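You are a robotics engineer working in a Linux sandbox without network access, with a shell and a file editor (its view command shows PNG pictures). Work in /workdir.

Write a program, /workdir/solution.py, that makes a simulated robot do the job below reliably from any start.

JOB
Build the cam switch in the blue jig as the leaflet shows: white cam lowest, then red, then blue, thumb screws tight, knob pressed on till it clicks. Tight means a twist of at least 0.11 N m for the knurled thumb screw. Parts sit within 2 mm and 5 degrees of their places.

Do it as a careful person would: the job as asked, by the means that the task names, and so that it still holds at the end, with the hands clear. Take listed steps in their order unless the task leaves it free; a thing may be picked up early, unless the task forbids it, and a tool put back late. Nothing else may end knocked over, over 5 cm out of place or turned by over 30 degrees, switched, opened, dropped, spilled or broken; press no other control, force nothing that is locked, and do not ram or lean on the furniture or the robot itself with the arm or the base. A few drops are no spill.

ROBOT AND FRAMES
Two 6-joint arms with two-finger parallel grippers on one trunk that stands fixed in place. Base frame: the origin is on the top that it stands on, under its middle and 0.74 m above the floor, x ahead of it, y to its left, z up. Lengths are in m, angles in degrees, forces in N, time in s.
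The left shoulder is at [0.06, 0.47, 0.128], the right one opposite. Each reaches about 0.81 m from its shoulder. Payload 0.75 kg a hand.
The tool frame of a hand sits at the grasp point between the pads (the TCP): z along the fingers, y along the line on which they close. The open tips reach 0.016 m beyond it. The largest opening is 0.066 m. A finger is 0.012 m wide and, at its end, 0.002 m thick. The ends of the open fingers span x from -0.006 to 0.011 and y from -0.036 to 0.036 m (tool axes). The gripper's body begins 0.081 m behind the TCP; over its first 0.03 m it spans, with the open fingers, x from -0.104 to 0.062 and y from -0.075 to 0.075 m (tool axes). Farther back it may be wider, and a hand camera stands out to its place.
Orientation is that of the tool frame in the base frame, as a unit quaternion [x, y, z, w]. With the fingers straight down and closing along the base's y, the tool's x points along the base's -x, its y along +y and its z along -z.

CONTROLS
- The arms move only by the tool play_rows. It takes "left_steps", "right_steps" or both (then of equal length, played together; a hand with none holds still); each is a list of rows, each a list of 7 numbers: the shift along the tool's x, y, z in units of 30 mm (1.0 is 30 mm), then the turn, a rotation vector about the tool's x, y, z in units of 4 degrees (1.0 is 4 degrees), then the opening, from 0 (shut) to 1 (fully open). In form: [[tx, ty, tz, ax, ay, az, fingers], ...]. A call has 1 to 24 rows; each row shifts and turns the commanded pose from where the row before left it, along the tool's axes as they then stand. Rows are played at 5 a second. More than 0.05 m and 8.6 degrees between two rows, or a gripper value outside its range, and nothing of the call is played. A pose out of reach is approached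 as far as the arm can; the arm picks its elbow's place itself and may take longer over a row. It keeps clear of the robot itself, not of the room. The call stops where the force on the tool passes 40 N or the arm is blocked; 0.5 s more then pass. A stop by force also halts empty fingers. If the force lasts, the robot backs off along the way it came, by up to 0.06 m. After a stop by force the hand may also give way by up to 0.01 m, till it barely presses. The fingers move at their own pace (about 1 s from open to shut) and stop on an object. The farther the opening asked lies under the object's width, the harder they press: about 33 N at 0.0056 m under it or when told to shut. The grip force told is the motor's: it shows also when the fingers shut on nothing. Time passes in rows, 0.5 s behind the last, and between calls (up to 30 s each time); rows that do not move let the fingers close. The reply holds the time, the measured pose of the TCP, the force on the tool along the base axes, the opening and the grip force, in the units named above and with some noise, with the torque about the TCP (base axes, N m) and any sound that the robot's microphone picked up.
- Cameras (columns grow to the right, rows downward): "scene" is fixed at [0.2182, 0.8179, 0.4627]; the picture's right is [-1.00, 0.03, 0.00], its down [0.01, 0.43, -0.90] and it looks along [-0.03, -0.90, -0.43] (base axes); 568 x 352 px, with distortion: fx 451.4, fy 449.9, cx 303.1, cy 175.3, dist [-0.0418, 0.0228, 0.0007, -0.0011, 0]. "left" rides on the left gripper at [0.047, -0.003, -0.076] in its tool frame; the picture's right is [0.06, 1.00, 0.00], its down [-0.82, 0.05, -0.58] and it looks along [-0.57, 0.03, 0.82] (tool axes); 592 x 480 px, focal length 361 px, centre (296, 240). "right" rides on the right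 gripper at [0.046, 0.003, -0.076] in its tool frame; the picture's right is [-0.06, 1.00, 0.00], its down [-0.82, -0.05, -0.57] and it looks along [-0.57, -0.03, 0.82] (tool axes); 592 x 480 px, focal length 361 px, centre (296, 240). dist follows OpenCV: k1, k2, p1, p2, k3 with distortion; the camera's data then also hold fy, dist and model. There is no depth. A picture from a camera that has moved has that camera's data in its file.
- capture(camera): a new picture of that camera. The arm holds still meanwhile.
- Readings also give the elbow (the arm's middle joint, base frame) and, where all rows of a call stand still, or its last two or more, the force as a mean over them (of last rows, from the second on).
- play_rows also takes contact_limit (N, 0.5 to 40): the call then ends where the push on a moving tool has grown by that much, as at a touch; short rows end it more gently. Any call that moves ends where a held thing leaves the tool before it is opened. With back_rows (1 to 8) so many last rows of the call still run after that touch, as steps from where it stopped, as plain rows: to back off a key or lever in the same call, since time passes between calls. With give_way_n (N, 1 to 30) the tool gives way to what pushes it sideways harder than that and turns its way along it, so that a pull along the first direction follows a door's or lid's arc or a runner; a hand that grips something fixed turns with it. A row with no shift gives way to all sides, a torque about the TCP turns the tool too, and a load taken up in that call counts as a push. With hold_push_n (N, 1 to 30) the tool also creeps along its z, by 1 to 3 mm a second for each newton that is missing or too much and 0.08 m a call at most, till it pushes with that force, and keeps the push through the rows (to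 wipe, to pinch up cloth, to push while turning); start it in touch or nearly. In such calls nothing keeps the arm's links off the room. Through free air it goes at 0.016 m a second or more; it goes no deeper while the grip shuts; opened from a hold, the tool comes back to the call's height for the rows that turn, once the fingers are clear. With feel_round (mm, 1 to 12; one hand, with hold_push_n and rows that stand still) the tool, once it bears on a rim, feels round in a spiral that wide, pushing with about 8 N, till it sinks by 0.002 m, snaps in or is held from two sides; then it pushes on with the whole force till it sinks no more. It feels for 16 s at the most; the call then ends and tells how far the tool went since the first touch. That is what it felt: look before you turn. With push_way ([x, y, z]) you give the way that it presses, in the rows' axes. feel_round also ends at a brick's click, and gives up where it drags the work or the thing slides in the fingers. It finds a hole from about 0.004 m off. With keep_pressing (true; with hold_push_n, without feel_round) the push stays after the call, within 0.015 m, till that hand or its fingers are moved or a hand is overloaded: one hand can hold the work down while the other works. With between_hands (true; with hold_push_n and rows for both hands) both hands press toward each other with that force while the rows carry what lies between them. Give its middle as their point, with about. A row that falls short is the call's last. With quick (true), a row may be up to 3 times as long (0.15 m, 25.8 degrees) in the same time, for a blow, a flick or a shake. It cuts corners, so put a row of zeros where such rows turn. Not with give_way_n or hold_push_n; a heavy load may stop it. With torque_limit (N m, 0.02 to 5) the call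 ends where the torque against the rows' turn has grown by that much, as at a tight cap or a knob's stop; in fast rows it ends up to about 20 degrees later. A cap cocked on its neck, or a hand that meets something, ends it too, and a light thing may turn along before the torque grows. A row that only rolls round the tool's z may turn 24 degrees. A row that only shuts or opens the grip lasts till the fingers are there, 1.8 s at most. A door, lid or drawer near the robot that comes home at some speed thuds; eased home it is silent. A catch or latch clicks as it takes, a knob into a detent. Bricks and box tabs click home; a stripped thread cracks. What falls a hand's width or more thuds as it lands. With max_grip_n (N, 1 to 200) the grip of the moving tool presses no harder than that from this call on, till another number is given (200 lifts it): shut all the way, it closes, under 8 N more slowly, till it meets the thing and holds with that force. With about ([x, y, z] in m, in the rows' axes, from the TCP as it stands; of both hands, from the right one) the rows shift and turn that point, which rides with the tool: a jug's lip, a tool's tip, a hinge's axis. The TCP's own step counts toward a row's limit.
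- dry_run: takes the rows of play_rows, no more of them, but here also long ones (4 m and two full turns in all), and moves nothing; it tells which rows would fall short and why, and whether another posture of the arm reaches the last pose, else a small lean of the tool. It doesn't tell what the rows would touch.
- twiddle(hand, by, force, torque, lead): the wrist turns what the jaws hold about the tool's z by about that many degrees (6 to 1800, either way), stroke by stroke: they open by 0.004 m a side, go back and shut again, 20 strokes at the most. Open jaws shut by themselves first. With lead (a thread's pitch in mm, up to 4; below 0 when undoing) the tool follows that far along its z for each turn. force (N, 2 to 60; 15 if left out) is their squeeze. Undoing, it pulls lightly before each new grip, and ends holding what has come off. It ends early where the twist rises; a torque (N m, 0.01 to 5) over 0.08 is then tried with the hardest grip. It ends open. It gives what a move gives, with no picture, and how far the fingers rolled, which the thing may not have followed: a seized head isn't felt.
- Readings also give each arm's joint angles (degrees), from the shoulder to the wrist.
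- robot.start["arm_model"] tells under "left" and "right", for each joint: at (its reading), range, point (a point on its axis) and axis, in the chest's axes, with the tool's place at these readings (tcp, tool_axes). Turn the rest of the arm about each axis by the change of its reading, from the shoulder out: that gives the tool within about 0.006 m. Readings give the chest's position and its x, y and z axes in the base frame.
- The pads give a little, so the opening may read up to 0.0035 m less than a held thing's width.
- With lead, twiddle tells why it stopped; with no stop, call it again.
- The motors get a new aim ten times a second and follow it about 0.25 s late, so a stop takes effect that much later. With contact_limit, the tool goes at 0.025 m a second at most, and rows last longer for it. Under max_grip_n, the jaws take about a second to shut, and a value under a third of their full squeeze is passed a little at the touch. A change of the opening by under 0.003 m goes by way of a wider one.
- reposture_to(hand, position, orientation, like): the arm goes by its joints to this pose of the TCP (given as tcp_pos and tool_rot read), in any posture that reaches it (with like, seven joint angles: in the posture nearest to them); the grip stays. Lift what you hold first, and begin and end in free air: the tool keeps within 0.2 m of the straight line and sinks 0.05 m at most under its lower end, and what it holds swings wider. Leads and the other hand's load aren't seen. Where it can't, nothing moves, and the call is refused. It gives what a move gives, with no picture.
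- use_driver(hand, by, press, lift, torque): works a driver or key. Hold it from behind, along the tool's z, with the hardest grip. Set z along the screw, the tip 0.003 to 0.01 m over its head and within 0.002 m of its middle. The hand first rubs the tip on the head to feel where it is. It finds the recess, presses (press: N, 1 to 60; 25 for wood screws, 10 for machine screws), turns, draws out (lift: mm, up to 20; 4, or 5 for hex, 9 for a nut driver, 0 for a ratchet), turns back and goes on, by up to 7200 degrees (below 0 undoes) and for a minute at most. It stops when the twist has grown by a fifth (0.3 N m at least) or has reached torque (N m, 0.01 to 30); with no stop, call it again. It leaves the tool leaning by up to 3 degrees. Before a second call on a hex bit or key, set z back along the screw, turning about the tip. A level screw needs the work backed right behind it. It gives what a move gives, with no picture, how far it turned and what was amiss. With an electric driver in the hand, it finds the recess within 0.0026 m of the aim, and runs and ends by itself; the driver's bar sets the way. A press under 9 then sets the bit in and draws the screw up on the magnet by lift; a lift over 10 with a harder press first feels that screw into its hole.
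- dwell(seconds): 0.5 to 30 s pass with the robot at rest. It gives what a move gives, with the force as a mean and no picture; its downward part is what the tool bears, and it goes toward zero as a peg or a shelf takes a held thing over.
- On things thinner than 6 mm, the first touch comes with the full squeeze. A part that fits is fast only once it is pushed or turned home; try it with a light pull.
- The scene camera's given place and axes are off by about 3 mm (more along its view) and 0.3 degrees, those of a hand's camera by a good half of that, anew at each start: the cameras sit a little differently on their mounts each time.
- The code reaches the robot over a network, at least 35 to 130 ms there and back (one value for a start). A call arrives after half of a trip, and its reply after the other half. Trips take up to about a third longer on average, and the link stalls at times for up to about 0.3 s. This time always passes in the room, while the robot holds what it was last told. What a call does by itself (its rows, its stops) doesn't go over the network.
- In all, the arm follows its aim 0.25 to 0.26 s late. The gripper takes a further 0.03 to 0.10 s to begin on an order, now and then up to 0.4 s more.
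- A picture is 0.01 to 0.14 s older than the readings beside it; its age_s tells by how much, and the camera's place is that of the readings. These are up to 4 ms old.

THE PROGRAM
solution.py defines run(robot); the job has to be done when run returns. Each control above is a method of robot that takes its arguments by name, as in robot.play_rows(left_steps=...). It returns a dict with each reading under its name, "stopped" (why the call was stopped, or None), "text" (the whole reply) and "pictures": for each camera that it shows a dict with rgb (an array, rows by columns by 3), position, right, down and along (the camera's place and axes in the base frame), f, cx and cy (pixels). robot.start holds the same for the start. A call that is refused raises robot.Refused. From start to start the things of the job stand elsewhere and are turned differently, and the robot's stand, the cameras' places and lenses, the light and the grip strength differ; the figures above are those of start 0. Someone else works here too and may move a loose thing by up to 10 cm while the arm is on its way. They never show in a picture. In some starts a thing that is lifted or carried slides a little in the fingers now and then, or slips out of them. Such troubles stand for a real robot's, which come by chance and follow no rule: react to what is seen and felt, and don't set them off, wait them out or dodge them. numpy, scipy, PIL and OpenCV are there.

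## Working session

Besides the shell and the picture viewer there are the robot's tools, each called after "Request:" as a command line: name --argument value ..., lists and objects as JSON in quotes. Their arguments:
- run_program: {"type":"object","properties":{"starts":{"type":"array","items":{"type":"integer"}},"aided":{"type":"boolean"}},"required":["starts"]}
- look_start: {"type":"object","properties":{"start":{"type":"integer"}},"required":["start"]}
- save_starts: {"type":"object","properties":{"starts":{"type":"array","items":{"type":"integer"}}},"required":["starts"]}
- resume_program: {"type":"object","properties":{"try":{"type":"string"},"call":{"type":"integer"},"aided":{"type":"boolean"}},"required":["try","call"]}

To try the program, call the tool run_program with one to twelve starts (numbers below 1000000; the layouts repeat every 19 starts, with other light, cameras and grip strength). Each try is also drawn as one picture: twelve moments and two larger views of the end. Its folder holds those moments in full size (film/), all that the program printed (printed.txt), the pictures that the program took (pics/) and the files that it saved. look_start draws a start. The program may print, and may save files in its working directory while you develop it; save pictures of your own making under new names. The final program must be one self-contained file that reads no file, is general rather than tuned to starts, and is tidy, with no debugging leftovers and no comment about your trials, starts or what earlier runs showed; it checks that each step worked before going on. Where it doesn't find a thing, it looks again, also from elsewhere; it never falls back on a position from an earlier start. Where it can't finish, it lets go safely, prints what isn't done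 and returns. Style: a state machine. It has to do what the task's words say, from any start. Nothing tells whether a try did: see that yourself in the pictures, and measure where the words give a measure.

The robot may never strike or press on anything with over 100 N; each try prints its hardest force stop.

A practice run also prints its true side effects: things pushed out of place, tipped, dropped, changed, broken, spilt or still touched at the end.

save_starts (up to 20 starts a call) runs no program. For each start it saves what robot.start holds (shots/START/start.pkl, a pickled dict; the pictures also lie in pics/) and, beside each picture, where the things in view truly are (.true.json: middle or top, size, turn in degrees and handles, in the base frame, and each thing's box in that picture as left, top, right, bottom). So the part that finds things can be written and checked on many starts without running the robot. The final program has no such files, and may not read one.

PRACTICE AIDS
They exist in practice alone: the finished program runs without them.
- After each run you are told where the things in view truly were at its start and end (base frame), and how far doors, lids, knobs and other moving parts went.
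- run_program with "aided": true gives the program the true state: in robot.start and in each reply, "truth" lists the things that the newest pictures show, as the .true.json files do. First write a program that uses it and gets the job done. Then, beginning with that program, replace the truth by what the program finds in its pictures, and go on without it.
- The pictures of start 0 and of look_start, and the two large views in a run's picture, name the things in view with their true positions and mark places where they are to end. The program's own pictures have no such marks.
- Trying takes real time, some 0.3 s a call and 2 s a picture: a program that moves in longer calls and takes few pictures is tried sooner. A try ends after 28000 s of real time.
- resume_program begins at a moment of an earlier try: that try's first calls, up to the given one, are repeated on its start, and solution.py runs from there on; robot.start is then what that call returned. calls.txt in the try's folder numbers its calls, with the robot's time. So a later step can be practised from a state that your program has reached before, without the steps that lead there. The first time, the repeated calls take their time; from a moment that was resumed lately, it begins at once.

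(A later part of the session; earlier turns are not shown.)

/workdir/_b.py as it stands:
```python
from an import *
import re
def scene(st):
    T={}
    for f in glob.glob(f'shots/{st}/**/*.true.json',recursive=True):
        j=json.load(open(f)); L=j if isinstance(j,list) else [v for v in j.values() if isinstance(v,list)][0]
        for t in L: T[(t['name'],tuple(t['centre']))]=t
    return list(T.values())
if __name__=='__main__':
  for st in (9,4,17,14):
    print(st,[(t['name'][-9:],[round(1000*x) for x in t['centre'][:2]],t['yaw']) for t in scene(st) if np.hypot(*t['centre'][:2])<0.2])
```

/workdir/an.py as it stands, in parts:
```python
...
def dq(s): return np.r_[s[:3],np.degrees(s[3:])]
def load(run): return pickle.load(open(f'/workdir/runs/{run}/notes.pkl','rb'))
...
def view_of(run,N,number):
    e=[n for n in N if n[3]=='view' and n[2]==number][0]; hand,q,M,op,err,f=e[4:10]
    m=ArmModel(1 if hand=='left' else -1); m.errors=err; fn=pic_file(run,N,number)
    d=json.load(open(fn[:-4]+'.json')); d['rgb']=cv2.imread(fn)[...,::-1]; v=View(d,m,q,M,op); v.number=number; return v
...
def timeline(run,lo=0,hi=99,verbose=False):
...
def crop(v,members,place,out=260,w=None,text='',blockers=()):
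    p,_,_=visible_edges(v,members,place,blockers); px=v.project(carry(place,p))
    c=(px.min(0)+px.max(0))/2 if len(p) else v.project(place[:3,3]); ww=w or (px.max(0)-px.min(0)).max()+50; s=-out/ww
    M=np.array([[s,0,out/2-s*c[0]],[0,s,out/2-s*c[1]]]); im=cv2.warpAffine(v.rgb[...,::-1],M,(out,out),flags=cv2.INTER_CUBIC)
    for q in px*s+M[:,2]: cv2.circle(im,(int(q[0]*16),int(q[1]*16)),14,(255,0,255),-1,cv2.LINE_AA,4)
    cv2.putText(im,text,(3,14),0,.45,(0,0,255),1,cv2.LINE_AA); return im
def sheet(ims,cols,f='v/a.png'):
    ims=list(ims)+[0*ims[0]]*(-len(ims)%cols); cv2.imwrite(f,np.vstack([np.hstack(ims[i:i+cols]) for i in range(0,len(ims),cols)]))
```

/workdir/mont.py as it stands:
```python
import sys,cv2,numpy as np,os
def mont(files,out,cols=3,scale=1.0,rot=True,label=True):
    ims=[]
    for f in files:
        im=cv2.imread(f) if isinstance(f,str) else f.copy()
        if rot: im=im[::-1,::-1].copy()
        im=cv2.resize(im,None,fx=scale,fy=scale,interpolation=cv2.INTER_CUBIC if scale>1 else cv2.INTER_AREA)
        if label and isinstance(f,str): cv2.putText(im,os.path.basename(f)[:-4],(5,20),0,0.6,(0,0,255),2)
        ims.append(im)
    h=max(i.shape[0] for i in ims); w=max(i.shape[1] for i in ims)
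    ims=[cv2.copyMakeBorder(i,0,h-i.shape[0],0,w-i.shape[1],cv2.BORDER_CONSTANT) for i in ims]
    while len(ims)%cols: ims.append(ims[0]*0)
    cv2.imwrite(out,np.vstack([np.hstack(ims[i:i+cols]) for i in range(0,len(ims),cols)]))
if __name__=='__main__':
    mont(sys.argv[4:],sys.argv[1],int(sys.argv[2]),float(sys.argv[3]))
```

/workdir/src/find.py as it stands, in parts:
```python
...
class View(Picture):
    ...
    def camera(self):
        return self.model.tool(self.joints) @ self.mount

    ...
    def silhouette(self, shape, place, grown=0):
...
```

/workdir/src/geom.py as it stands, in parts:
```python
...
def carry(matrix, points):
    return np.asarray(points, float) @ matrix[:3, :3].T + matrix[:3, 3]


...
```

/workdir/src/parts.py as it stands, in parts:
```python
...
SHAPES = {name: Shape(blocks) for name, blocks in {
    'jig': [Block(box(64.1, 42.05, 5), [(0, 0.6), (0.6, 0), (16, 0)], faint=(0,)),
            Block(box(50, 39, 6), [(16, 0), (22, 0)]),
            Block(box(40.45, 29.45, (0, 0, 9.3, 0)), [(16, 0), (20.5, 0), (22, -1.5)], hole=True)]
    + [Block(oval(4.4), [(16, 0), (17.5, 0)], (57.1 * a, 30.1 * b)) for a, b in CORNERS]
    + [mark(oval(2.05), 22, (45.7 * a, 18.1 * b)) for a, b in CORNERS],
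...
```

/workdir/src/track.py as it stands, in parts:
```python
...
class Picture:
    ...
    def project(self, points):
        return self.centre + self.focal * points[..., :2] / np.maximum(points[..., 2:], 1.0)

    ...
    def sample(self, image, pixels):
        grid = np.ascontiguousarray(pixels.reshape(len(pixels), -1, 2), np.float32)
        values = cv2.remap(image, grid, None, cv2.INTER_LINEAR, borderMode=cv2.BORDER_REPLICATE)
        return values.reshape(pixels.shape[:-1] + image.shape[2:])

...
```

View /workdir/v/a.png

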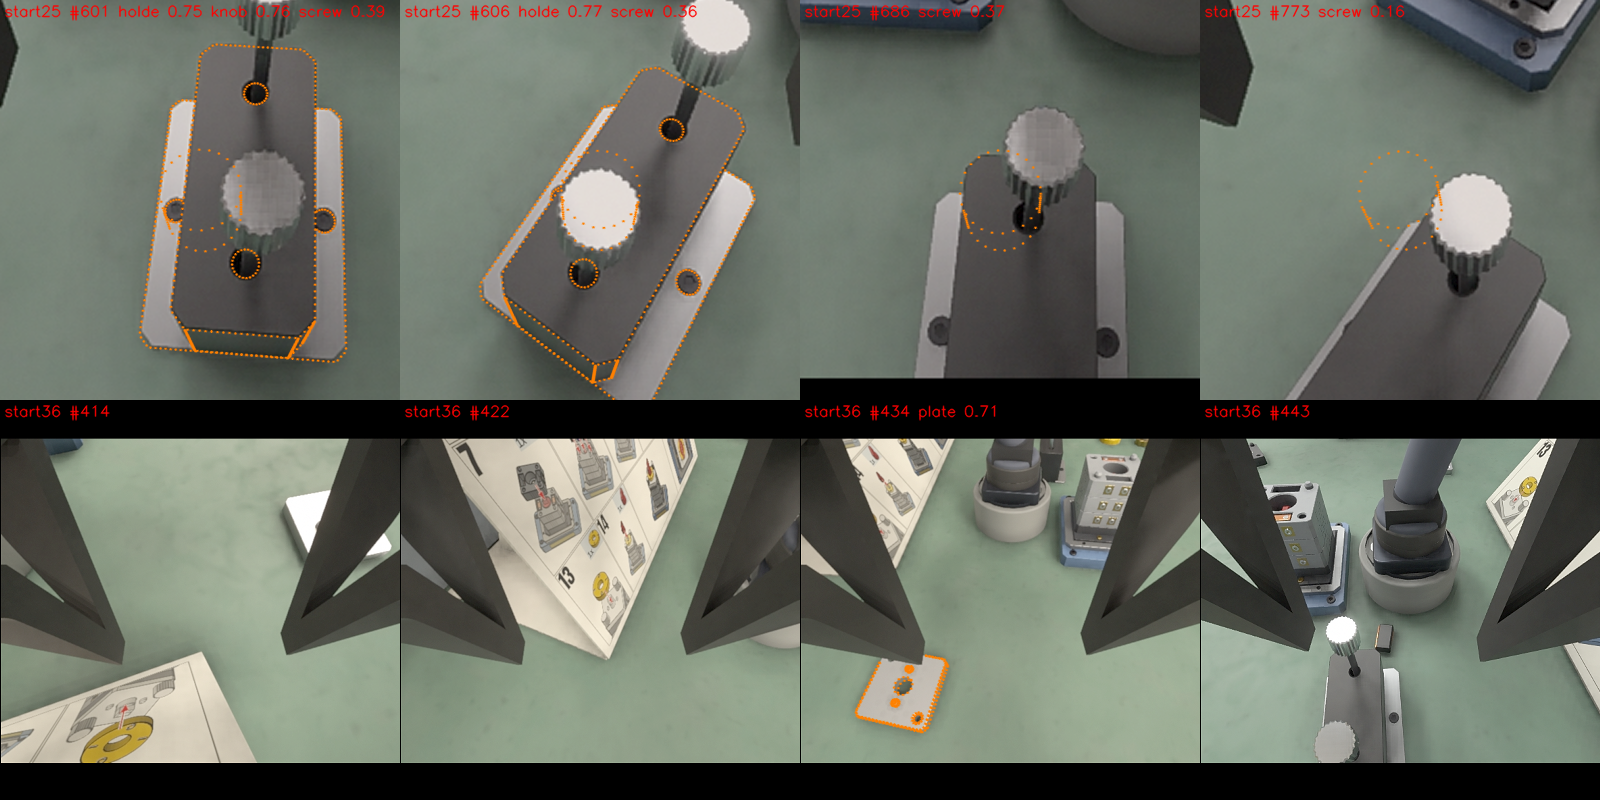

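```bash
cd /workdir && export OMP_NUM_THREADS=1 && python an.py 022_start36 2-7 | grep -v "align\|insert\|release\|check\|bring" | cut -c1-330; cat > _a.py <<'E'
from an import *
N,C=load('022_start36'); last=None
for i,c in enumerate(C):
    for t in (c[2] or {}).get('truth',[]):
        if 'bridge' in t['name'] and np.hypot(t['centre'][0]-.045,t['centre'][1]-.082)<.035:
            s=(t['centre'],t['yaw'],t['tilt'])
            if s!=last: print(i+1,c[0],c[2]['time'],s); last=s
E
python _a.py
```

```text
[2 choose t185 c99] cost 92.5 left bridge at [43. 81.] tilt 15 w24 o41.04966354193004
[2 approach t199 c103]
[2 grasp t206 c107] s0.6@13 s0.6@13 sink23.8>23.2F1 grip 25.8 33.0 [-0.8  0.4  0.7  0.4  0.   0.2]
[2 lift t218 c112] stopped stopped in row 5 (left hand): the held thing left the tool; the commanded pose is now the measured one []
[2 mend t220 c113]
[2 choose t222 c115] cost 97.8 left bridge at [151.  58.] tilt 0 w24 o36.0
[2 approach t223 c118]
[2 grasp t226 c121] s1.0@12 s1.0@12 sink23.5>22.5F1 grip 22.9 33.2 [-0.7  0.6  1.  -0.3 -0.3  0.3]
[2 lift t240 c126] #128held 0.76/82[-0.1 -0.2 -0.4  0.1  0.2 -0.2]
[3 choose t260 c146] cost 101.9 left bridge at [151.  89.] tilt 0 w24 o36.0
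[3 approach t260 c148]
[3 grasp t263 c151] s0.7@11 s0.7@11 sink23.2>23.1F2 grip 22.8 33.4 [-0.1  0.8  0.1 -0.  -0.4  0.3]
[3 lift t276 c156] #158held 0.81/84[-0.2 -0.2 -0.   0.1  0.1 -0.1]
[4 choose t293 c172] cost 105.8 left white cam at [270.  93.] tilt 0 w7 o19.0
[4 approach t293 c174]
[4 grasp t298 c177] s1.3@14 s0.8 s0.8@14 sink32.7>32.9F3 grip 5.9 33.1 [ 1.3 -0.3 -0.1 -0.6 -0.3  0.1]
[4 lift t307 c182] #184held 0.71/77[-0.3 -0.3  0.5 -0.4 -0.4  0. ]
[5 choose t330 c205] cost 101.3 right deck at [  65. -217.] tilt 0 w58 o66.0
[5 approach t338 c210]
[5 grasp t343 c213] s1.1@13 s1.1@13 sink23.1>23.3F5 grip 57.4 33.2 [-3.5 -1.5 -0.2 -0.3  0.4 -0.4]
[5 lift t356 c217] #219held 0.75/848[ 0.7 -0.   1.4 -0.1 -0.3 -0.2]
[6 choose t383 c243] cost 103.6 left bridge at [145. 137.] tilt 0 w24 o36.0
[6 approach t390 c248]
[6 grasp t396 c251] s0.9@13 s0.9@13 sink23.6>25.0F4 sink22.2>23.1F3 grip 22.7 33.3 [ 1.   1.3  0.5  0.2 -0.5 -0.4]
[6 lift t407 c256] #258held 0.83/88[-0.  -0.1  0.1  0.1  0.1 -0.2]
[7 choose t425 c274] cost 104.6 left bridge at [-126.  169.] tilt 0 w24 o36.0
[7 approach t425 c276]
[7 choose t431 c279]
[7 seek t431 c279]
[7 choose t440 c282] cost 107.1 left bridge at [269.  49.] tilt 0 w24 o36.0
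[7 approach t440 c284]
[7 grasp t454 c287] s1.2@13 s0.8 s0.8@13 sink23.3>23.4F2 grip 23.1 33.2 [-0.5 -0.3 -0.1 -0.1  0.1  0.1]
[7 lift t464 c292] #294held 0.84/85[ 0.  -0.1 -0.2  0.1 -0.2 -0.1]
1 reposture_to 1.4 ([0.045, 0.082, 0.007], 109.0, 0)
112 play_rows 218.1 ([0.044, 0.082, 0.007], 109.0, 1)
113 play_rows 219.5 ([0.03, 0.077, 0.005], 169.0, 90)
```

```bash
cd /workdir && export OMP_NUM_THREADS=1 && cat > odd.py <<'E'
"""odd.py RUN: anything off the straight path"""
from an import *
for r in sorted(glob.glob(f'runs/{sys.argv[1]}_start*/notes.pkl')):
    r=r.split('/')[1]; N,C=load(r); out=[]; S=[n for n in N if n[3]=='state']
    for a,b in zip(S,S[1:]):
        if b[0] in('mend','let_go','seek','set_down','give_up') or (b[0]=='choose' and a[0] not in('check','calibrate','let_go','seek','mend','set_down')) or (a[0],b[0]) in(('insert','align'),('tighten','reach_head'),('reach_head','reach_head'),('check','reach_head')) or (a[0]=='check' and b[0]=='choose' and a[1]==b[1]):
            out.append(f'{b[1]}:{a[0][:4]}>{b[0][:4]}')
    for n in N:
        if n[3]=='stopped' and n[0]!='tighten': out.append(f'[{n[1]} {n[0]} c{n[2]} {str(n[4])[-150:-50] if "held" not in str(n[4]) else "held left"}]')
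        if n[3] in('refused','error'): out.append(f'[{n[3]} {n[4][-200:]}]')
        if n[3]=='doubt' and np.linalg.norm(n[6][:3])>1.5 and n[5]>n[4]: out.append(f'{n[1]}slid{dq(n[6])[[0,2,4]]}')
    F=max((np.linalg.norm(c[2][h+'_wrist_force']),i) for i,c in enumerate(C) if c[2] and 'left_wrist_force' in c[2] for h in('left','right'))
    print(r[9:],f'F{F[0]:.0f}@{[n for n in S if n[2]<=F[1]][-1][:2]}',' '.join(out))
E
python odd.py 022 | cut -c1-700; python odd.py 021 | cut -c1-400
```

```text
20 F26@('press', 19) 10:appr>choo 10:choo>seek 11:inse>alig 17:tigh>reac 17:tigh>reac 17:tigh>reac 17:tigh>reac 16slid[ 6.   0.1 -3.4] 16slid[-3.5 -0.9  1.7]
21 F26@('press', 19) 14:appr>choo 16:tigh>reac 16:tigh>reac 2slid[-0.3 -1.9  0.5] 16slid[-3.1 -0.1  1.8] 16slid[-3.7 -0.1  2.2]
23 F26@('bring', 17) 2:lift>set_ 4:appr>choo
24 F25@('press', 19) 
25 F20@('bring', 14) 16:appr>choo 16:appr>choo 16:choo>seek 16:appr>choo 16:choo>seek 16:appr>choo 16:choo>seek 16:choo>give
26 F27@('press', 19) 2:gras>let_ 3:appr>choo 4slid[-1.8 -3.  -2. ]
27 F26@('bring', 17) 16:gras>let_ [0 survey c6 stopped in row 6 (left hand): the arm was blocked (hand on the othe] 17slid[-1.7  0.2  1.3]
30 F26@('press', 19) 14:gras>let_ 14:appr>choo 14:choo>seek 2slid[-2.5 -0.5 15.3] 19slid[ 0.   2.5 -0. ]
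32 F30@('reach_head', 16) 10:appr>choo 11:lift>set_ 11:appr>choo 11:appr>choo 16:tigh>reac 4slid[ 0.2 -7.2  0. ] 9slid[-2.8 -0.9 12.8] 16slid[ 3.3 -2.3 -0.2] 17slid[ 6.2  3.4 -0.3]
34 F28@('bring', 17) 0:appr>choo 9:appr>choo [0 survey c6  row 5 (right hand): the force on the tool passed its limit at 40 N (the readings are from after the]
35 F30@('align', 12) 2:choo>seek 3:appr>choo 3:choo>seek 10:appr>choo 10:appr>choo 10:appr>choo 11:appr>choo 11:appr>choo 11:choo>seek 11:appr>choo 2slid[ 1.3  2.  -1.3] 4slid[-0.8 -1.6 -1.5] 4slid[-1.5 -5.4 -2.7] 4slid[1.7 5.  2.4] 12slid[-1.1  3.4 -0.4] 12slid[  4.   -6.3 -11.5]
36 F19@('bring', 8) 2:lift>mend 7:appr>choo 7:choo>seek 11:appr>choo 11:appr>choo 11:choo>seek 11:choo>give [2 lift c113 held left]
0 F26@('bring', 17) 16:inse>alig 16:inse>alig 16:inse>alig 11slid[-0.3 -2.7  1.7] 16slid[ 2.3 -0.  -1.3] 16slid[ 5.4  0.7 -3.2] 16slid[ 23.1   1.6 -15. ]
10 F29@('grasp', 2) 16slid[ 2.  -0.1 -1.1]
12 F26@('align', 16) 1:gras>let_ 5:appr>choo 17:brin>mend 17:brin>mend 17:brin>mend 17:brin>mend 17:brin>mend 17:brin>mend 17:mend>set_ 17:appr>choo 17:appr>choo 17:choo>seek 17:choo>give 16slid[ 5.1  1.3 -3.3] 16slid[ 0.7 -1.6 -0.1] 17slid[ 8.9  0.4 -5.6]
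14 F28@('bring', 17) 8:inse>alig 12:inse>alig 8slid[-6.1  1.7 18.6] 8slid[  6.5  -1.1 -19.3] 16slid[-4.9 -0.2  2.9] 17slid[-10.4   2.3   6.9] 17slid[ 4.8 -1.8 -3.7]
18 F27@('grasp', 11) 11:gras>let_
3 F27@('grasp', 11) 16slid[-1.5 -0.3  0.9]
9 F28@('bring', 17) 2slid[-0.1  0.1 -0.1] [19 grasp c920 n row 3 (left hand): the force on the tool passed its limit at 40 N (the readings are from after the]
```

```bash
cd /workdir && export OMP_NUM_THREADS=1 && cat > _a.py <<'E'
from an import *
for r in ('022_start27','022_start34','022_start26'):
    N,C=load(r); print(r)
    for i,c in enumerate(C[:10]):
        if c[0]=='play_rows': R=c[2]; h=list(c[1])[0][:-6]; print(i+1,h,len(list(c[1].values())[0]),R['time'],R[h+'_tcp_pos'],R[h+'_wrist_force'],R['stopped'])
for r,k in (('022_start27',16),('022_start30',14),('022_start26',2)): 
    import io,contextlib
    f=io.StringIO()
    with contextlib.redirect_stdout(f): timeline(r,k,k)
    print(r,*[l[:260] for l in f.getvalue().splitlines()[:9]],sep='\n')
E
python _a.py; sed -n '/def survey/,/find_jig/p' src/job.py
```

```text
022_start27
2 left 9 3.7 [0.3235, 0.3476, 0.1895] [0.5, -0.5, 4.6] None
4 left 6 5.7 [0.2704, 0.1684, 0.1868] [-6.3, 9.6, -4.1] None
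6 left 6 7.5 [0.1865, 0.2008, 0.1866] [1.4, 1.8, 1.2] stopped in row 6 (left hand): the arm was blocked (hand on the other arm); the commanded pose is now the measured one
8 left 10 10.3 [0.0323, 0.3039, 0.1909] [0.6, -8.2, 2.5] None
10 left 9 12.8 [0.1764, 0.3062, 0.1907] [-3.7, 6.3, -3.3] None
022_start34
2 left 10 3.9 [0.323, 0.3474, 0.1891] [1.6, -0.2, 6.0] None
4 left 6 5.9 [0.2697, 0.1666, 0.1878] [-7.4, 11.1, -5.3] None
6 left 6 7.6 [0.1853, 0.1889, 0.1868] [-3.2, 10.5, -2.5] stopped in row 5 (right hand): the force on the tool passed its limit at 40 N (the readings are from after the stop); the commanded pose is now the measured one
8 left 6 9.6 [0.03, 0.3002, 0.1924] [-1.4, -8.5, 2.9] None
10 left 9 12.1 [0.1761, 0.3039, 0.1921] [-4.1, 6.6, -3.7] None
022_start26
2 left 9 3.6 [0.3243, 0.3482, 0.1883] [1.1, 0.1, 4.3] None
4 left 6 5.5 [0.2713, 0.1682, 0.1869] [-6.5, 10.2, -3.9] None
6 left 6 7.4 [0.0839, 0.1805, 0.1904] [2.1, -11.6, 2.2] None
8 left 5 9.1 [0.032, 0.3036, 0.1918] [-0.7, -8.5, 2.9] None
10 left 9 11.5 [0.1756, 0.3074, 0.19] [-4.9, 5.4, -4.1] None
022_start27

[16 choose t733 c548] cost 105.7 left screw at [ 57. 166.] tilt 0 w15.6 o27.6
[16 approach t741 c553] #556screw 0.40/54[ 3.8 -2.6 -0.1  0.   0.  -0. ]
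[16 grasp t746 c556]
[16 let_go t757 c558]
[16 choose t760 c560] cost 105.7 left screw at [ 57. 166.] tilt 0 w15.6 o27.6
[16 approach t760 c562] #565screw 0.74/54[ 1.2  7.8 -0.1 -0.  -0.  -0. ]
[16 grasp t763 c565] s0.6@17 s0.6@17 sink110.5>111.0F0 grip 14.7 25.7 [ 2.1 -1.2 -0.4 -0.4 -0.8 -0.2]
[16 lift t774 c569] #571held 0.82/123[ 2.3  3.1  0.   1.8 -1.2  0.1]
022_start30

[14 choose t638 c459] cost 102.3 right star wheel at [ -20. -268.] tilt 0 w7 o19.0
[14 approach t646 c464]
[14 grasp t652 c467]
[14 let_go t657 c469]
[14 choose t660 c471] cost 112.6 right star wheel at [ -17. -269.] tilt 0 w12 o24.0
[14 approach t660 c473]
[14 choose t665 c476]
[14 seek t665 c476]
022_start26

[2 choose t184 c117] cost 95.0 left bridge at [117.  68.] tilt 0 w24 o36.0
[2 approach t192 c122]
[2 grasp t198 c125]
[2 let_go t210 c127]
[2 choose t213 c129] cost 97.4 left bridge at [183.  10.] tilt 0 w24 o36.0
[2 approach t213 c131]
[2 grasp t215 c134] s0.5@12 s0.5@12 sink22.7>22.1F2 grip 22.7 27.8 [-1.1 -0.4  0.6 -0.2  0.1 -0.1]
[2 lift t226 c139] #141held 0.80/82[-0.6 -0.2 -0.2  0.   0.  -0.2]
    def survey(self):
        """Looks over the table with both hands' cameras."""
        for arm in self.arms:
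            arm.regain_aim()
            for angle, reach, turn in SURVEY:
                heading = -arm.side * np.radians(angle)
                position = arm.model.shoulder * (1, 1, 0) + (reach * np.cos(heading), reach * np.sin(heading), 190)
                arm.move(nudged(hanging(position, heading - arm.side * np.radians(turn)), [0, 0, 0, 0, 0.21, 0]), 45, 1)
                self.views.append(arm.look())
        self.bench.find_jig(self.views)
```

```bash
cd /workdir && export OMP_NUM_THREADS=1 && cat > _a.py <<'E'
from an import *
ims=[]
for r in ('022_start27','022_start34'):
    N,C=load(r); V=[n[2] for n in N if n[3]=='view']
    ims+=[cv2.resize(view_of(r,N,c).rgb[::-1,::-1,::-1],(444,360)) for c in V[1:4]]
    f=sorted(glob.glob(f'runs/{r}/film/*'))[0]; ims.append(cv2.resize(cv2.imread(f),(444,360)))
sheet(ims,4)
E
python _a.py; ls runs/022_start27/film
```

```text
00_0s.png
01_41s.png
02_102s.png
03_159s.png
04_236s.png
05_337s.png
06_471s.png
07_653s.png
08_902s.png
09_1056s.png
10_1234s.png
11_1387s.png
```

View /workdir/v/a.png

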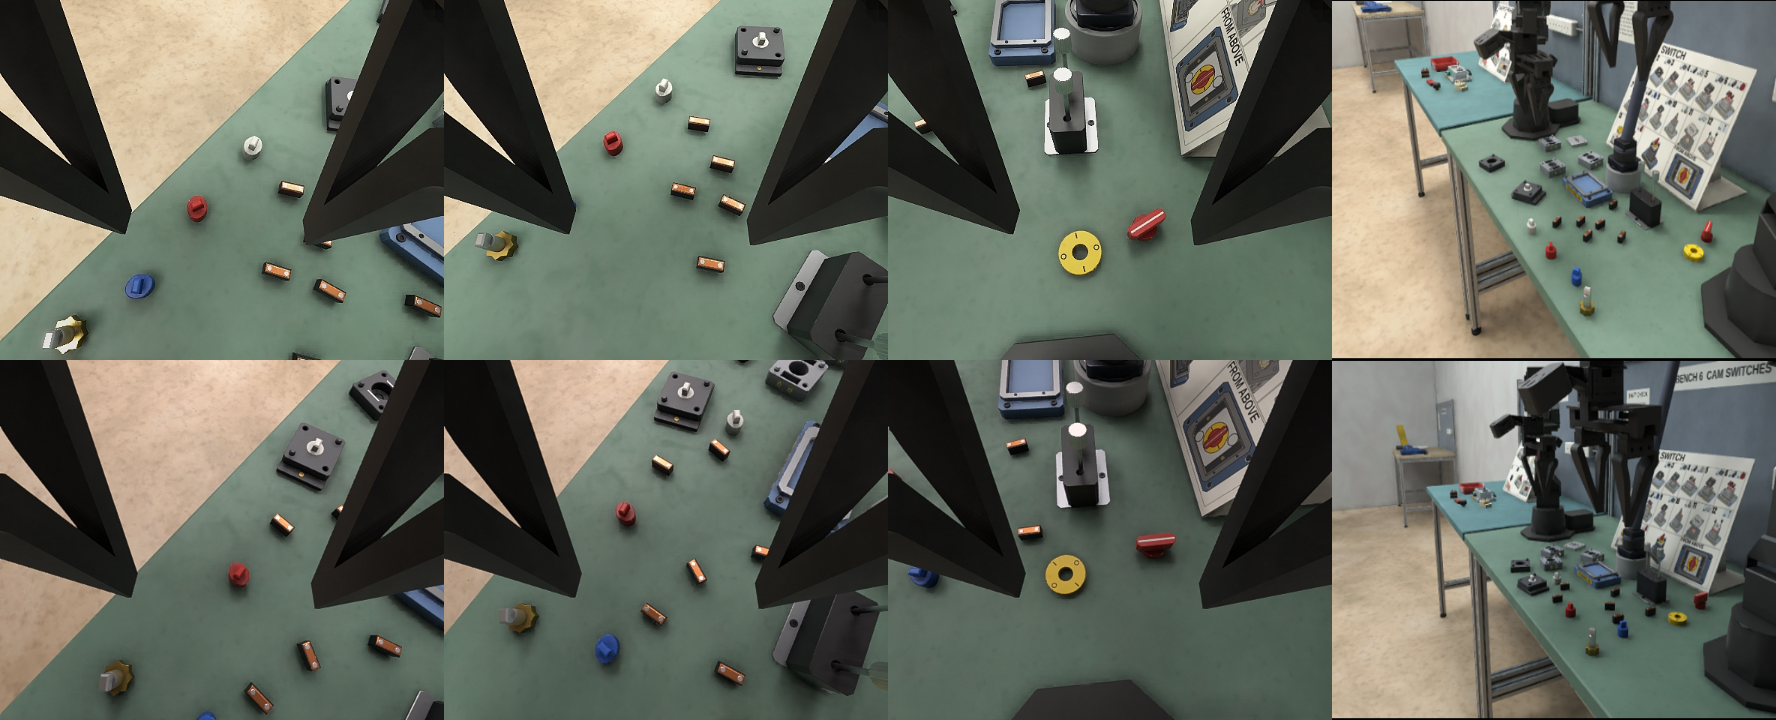

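```bash
cd /workdir && export OMP_NUM_THREADS=1 && cat > _a.py <<'E'
from an import *
for r in sorted(glob.glob('runs/02[12]_start*/notes.pkl')):
    N,C=load(r.split('/')[1]); R=C[0][2]
    print(r[5:-10],*[(np.round(np.array(R[h+'_tcp_pos'])*1000),np.round(R[h+'_joint angles']).astype(int).tolist()) for h in('left','right')])
for s in range(19):
    R=pickle.load(open(f'shots/{s}/start.pkl','rb')); print(s,*[np.round(np.array(R[h+'_tcp_pos'])*1000) for h in('left','right')],end='; ')
E
python _a.py | sed 's/array//g'
```

```text
021_start0 (([306., 374., 248.]), [21, -17, 0, 104, 0, 94, 21]) (([ 395., -469.,  203.]), [0, -4, 0, 99, 0, 85, 0])
021_start10 (([396., 470., 202.]), [0, -4, 0, 99, 0, 85, 0]) (([ 350., -427.,  312.]), [8, -10, 0, 85, 0, 106, 8])
021_start12 (([397., 471., 253.]), [0, -4, 0, 89, 0, 95, 0]) (([ 353., -468.,  259.]), [0, -12, 0, 97, 0, 96, 0])
021_start14 (([303., 288., 310.]), [37, -8, 0, 84, 0, 105, 37]) (([ 395., -470.,  204.]), [0, -4, 0, 99, 0, 85, 0])
021_start18 (([395., 470., 202.]), [0, -4, 0, 99, 0, 85, 0]) (([ 357., -372.,  304.]), [18, -7, 0, 83, 0, 104, 18])
021_start3 (([288.,  -3., 208.]), [64, 43, 0, 27, 0, 112, 64]) (([ 310., -394.,  281.]), [17, -17, 0, 98, 0, 100, 17])
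021_start9 (([290., 302., 341.]), [36, -10, 0, 79, 0, 112, 36]) (([ 395., -470.,  203.]), [0, -4, 0, 99, 0, 85, 0])
022_start20 (([299., 420., 346.]), [12, -17, 0, 85, 0, 113, 12]) (([ 396., -469.,  204.]), [0, -4, 0, 99, 0, 85, 0])
022_start21 (([389., 423., 247.]), [8, -4, 0, 92, 0, 94, 8]) (([ 395., -470.,  203.]), [0, -4, 0, 99, 0, 85, 0])
022_start23 (([251., 382., 317.]), [25, -25, 0, 97, 0, 109, 25]) (([ 395., -470.,  203.]), [0, -4, 0, 99, 0, 86, 0])
022_start24 (([395., 469., 203.]), [0, -4, 0, 99, 0, 86, 0]) (([ 306., -452.,  307.]), [4, -19, 0, 94, 0, 105, 4])
022_start25 (([308., 328., 244.]), [30, -13, 0, 102, 0, 93, 30]) (([ 395., -471.,  203.]), [0, -4, 0, 99, 0, 86, 0])
022_start26 (([319., 327., 263.]), [29, -11, 0, 96, 0, 96, 29]) (([352., -29., 207.]), [56, 45, 0, 23, 0, 113, 56])
022_start27 (([277., 314., 345.]), [36, -13, 0, 81, 0, 113, 36]) (([290.,   6., 209.]), [64, 45, 0, 23, 0, 113, 64])
022_start30 (([396., 470., 202.]), [0, -4, 0, 99, 0, 85, 0]) (([ 290., -301.,  331.]), [36, -10, 0, 82, 0, 110, 36])
022_start32 (([287.,  21., 209.]), [63, 34, 0, 44, 0, 104, 63]) (([ 270., -228.,  318.]), [49, -5, 0, 78, 0, 108, 49])
022_start34 (([375., 437., 254.]), [6, -7, 0, 93, 0, 95, 6]) (([289., -10., 214.]), [64, 37, 0, 38, 0, 106, 63])
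022_start35 (([286., 390., 275.]), [20, -21, 0, 102, 0, 100, 20]) (([ 395., -469.,  204.]), [0, -4, 0, 99, 0, 86, 0])
022_start36 (([325., 359., 306.]), [23, -11, 0, 88, 0, 105, 22]) (([ 395., -470.,  204.]), [0, -4, 0, 99, 0, 86, 0])
0 [305. 373. 248.] [ 395. -469.  203.]; 1 [314. 421. 314.] [289.  -5. 213.]; 2 [395. 427. 254.] [ 395. -470.  203.]; 3 [288.  -2. 213.] [ 310. -394.  281.]; 4 [303. 330. 315.] [289.   4. 214.]; 5 [396. 469. 242.] [ 325. -501.  248.]; 6 [332. 473. 267.] [ 395. -471.  203.]; 7 [300. 292. 330.] [ 395. -470.  203.]; 8 [328. 365. 290.] [290.   8. 213.]; 9 [290. 302. 341.] [ 395. -469.  203.]; 10 [395. 469. 204.] [ 350. -427.  312.]; 11 [396. 470. 248.] [ 364. -466.  253.]; 12 [396. 471. 255.] [ 353. -468.  259.]; 13 [350.  40. 213.] [ 343. -239.  253.]; 14 [303. 289. 310.] [ 396. -470.  204.]; 15 [299. 292. 292.] [ 395. -470.  203.]; 16 [286. 306. 337.] [288.   4. 213.]; 17 [254. 332. 338.] [ 395. -470.  204.]; 18 [395. 470. 204.] [ 357. -372.  304.]; 
```

```bash
cd /workdir && export OMP_NUM_THREADS=1 && cat > _a.py <<'E'
from an import *
import _b
good=[];bad=[];ims=[]
for r in sorted(glob.glob('runs/02[12]_start*/notes.pkl')):
    r=r.split('/')[1]; N,C=load(r)
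    T=[]
    for c in C:
        for t in (c[2] or {}).get('truth',[]):
            if 'bridge' in t['name']: T.append(t['centre'][:2])
    T=np.unique(np.array(T),axis=0)*1000; cache={}
    F=[n for n in N if n[3]=='fit' and n[4]=='bridge']
    for n in F:
        if n[5] not in cache: cache={n[5]:view_of(r,N,n[5])}
        v=cache[n[5]]; p=(v.camera()@n[7])[:3,3]; d=np.linalg.norm(T-p[:2],axis=1).min()
        px=v.project(carry(n[7],list(product(np.linspace(-2.8,2.8,7),np.linspace(-5,5,9),[12.8]))))
        cu=v.sample((v.colours['copper']|v.colours['glare']).astype(np.float32),px).mean()
        sh=SHAPES['bridge']; around=v.silhouette(sh,n[7],7)&~v.silhouette(sh,n[7],2)&v.free
        wide=v.silhouette(sh,n[7],22)&~v.silhouette(sh,n[7],2)&v.free
        row=[n[8],n[11],cu,v.colours['table'][around].mean(),v.colours['table'][wide].mean()]
        if d<25: good.append(row)
        else: bad.append(row); print(r[4:],n[0],p[:2].round(),np.round(np.array(row)*[100,1,100,100,100])); ims.append(crop(v,[(sh,I)],n[7],160,90))
print(len(good)); print(np.percentile(np.array(good)*[100,1,100,100,100],[0,1,3,10,50],axis=0))
sheet(ims,10)
E
python _a.py; python an.py 022_start26 2-2 -v| sed -n 2,5p | cut -c1-300; python - <<'E'
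from an import *
N,C=load('022_start26'); print([(n[2],n[4],round(n[8],2),dq(n[11]) if n[4]=='near' else '') for n in N if n[3]=='fit' and 122<=n[2]<=127])
E
```

```text
start0 calibrate [206. 192.] [ 88.  57. 100. 100. 100.]
start0 calibrate [219. 133.] [ 71.  31. 100. 100. 100.]
start0 calibrate [283.  91.] [ 66.  24.  92. 100. 100.]
start0 calibrate [219. 181.] [ 88.  57. 100. 100. 100.]
start0 calibrate [185. 257.] [ 83.  50. 100. 100. 100.]
start0 calibrate [236. -12.] [ 76.  39. 100. 100.  91.]
start0 calibrate [190. 247.] [ 81.  37. 100. 100. 100.]
start0 calibrate [287.  92.] [ 78.  42. 100. 100.  99.]
start0 calibrate [229.  -1.] [77. 39. 96. 89. 84.]
start0 calibrate [177. 267.] [ 70.  30. 100. 100. 100.]
start0 calibrate [211. 192.] [ 70.  30.  97. 100. 100.]
start0 calibrate [224. 134.] [ 70.  29.  98. 100. 100.]
start12 calibrate [ 157. -216.] [ 91.  60. 100. 100. 100.]
start12 calibrate [147. -31.] [73. 35. 94. 92. 77.]
start12 calibrate [122. -98.] [ 69.  29.  88. 100. 100.]
start12 calibrate [ 165. -296.] [ 83.  49. 100. 100. 100.]
start12 calibrate [158. -31.] [77. 41. 99. 86. 88.]
start12 calibrate [134. -98.] [ 71.  32. 100. 100. 100.]
start12 seek [260.  32.] [64. 17. 83. 80. 89.]
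start18 calibrate [ 348. -147.] [64. 15. 56. 54. 84.]
start18 calibrate [ 195. -244.] [ 83.  49. 100.  99. 100.]
start18 calibrate [ 171. -295.] [ 91.  61. 100. 100. 100.]
start18 approach [425. 104.] [64. 17.  5. 60. 83.]
start9 calibrate [205. 155.] [ 86.  54. 100. 100. 100.]
start9 calibrate [144. 105.] [ 81.  46. 100. 100. 100.]
start9 calibrate [198. 182.] [ 90.  50. 100. 100. 100.]
start9 calibrate [ 98. 167.] [ 83.  48. 100. 100. 100.]
start9 approach [-129.   63.] [70. 29. 88. 37. 56.]
start23 approach [ 227. -136.] [60. 15.  0. 54. 66.]
start24 approach [80. 97.] [67. 25.  0. 66. 70.]
start25 calibrate [254. 114.] [ 83.  49.  97. 100. 100.]
start25 calibrate [210.  53.] [81. 47. 99. 99. 90.]
start25 calibrate [307.  93.] [ 81.  38.  97. 100. 100.]
start25 approach [ 224. -118.] [61. 15.  0. 53. 64.]
start26 approach [ 283. -201.] [63. 13.  0. 86. 89.]
start27 calibrate [310. 282.] [65. 21.  0. 88. 76.]
start27 approach [ 304. -248.] [64. 12.  0. 74. 78.]
start27 approach [ -99. -117.] [66. 20. 51. 51. 63.]
start30 calibrate [126. -55.] [ 79.  43. 100.  77.  69.]
start30 calibrate [  42. -126.] [ 70.  29.  97. 100.  99.]
start30 calibrate [ 56. -59.] [ 69.  29. 100. 100. 100.]
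start30 calibrate [  74. -160.] [ 69.  25. 100. 100. 100.]
start32 calibrate [364. 179.] [65. 17. 64. 45. 52.]
start32 calibrate [175. 170.] [65. 20.  0. 48. 37.]
start32 calibrate [59. 62.] [64. 20.  0. 66. 70.]
start32 calibrate [134. -45.] [ 79.  37.  98. 100.  95.]
start32 approach [ 153. -193.] [ 72.  25. 100.  96.  94.]
start34 calibrate [126.  71.] [ 74.  36. 100. 100. 100.]
start34 approach [ 174. -129.] [62. 16.  0. 65. 72.]
start35 calibrate [269.  52.] [ 79.  29. 100. 100. 100.]
start35 calibrate [154.  68.] [ 84.  51.  94. 100.  99.]
start35 calibrate [183. 152.] [ 86.  48.  89. 100. 100.]
start35 calibrate [266.  59.] [ 81.  47.  95. 100. 100.]
start35 calibrate [ 99. 183.] [ 83.  29.  87. 100. 100.]
start35 calibrate [144.  68.] [ 86.  53.  89. 100.  95.]
start35 calibrate [145.  68.] [ 82.  44.  91. 100. 100.]
start35 seek [-115. -264.] [61. 12. 15. 49. 53.]
start35 seek [-127. -198.] [64. 14. 82. 45. 51.]
start36 calibrate [147.  28.] [ 79.  43. 100.  76.  63.]
start36 calibrate [102.  65.] [ 79.  43. 100. 100.  87.]
start36 calibrate [-117.  167.] [64. 17. 31. 46. 58.]
start36 calibrate [201. -28.] [60. 11.  0. 69. 73.]
start36 seek [-134. -132.] [61. 17. 97. 47. 53.]
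901
[[ 60.   11.1  75.2  48.8  42.5]
 [ 63.3  17.   87.3  62.4  57.1]
 [ 66.6  22.6  89.9  70.1  65.1]
 [ 70.4  28.7  94.1  87.   76.1]
 [ 78.7  40.9 100.  100.  100. ]]
[2 choose t184 c117] cost 95.0 left bridge at [117.  68.] tilt 0 w24 o36.0
[2 approach t192 c122]
[2 grasp t198 c125]
[2 let_go t210 c127]
[(125, 'deck', 0.71, ''), (125, 'deck', 0.7, ''), (125, 'bridge', 0.78, ''), (127, 'near', 0.05, array([-4.1, -0. ,  0.1, -0. , -0. , -0.9]))]
```

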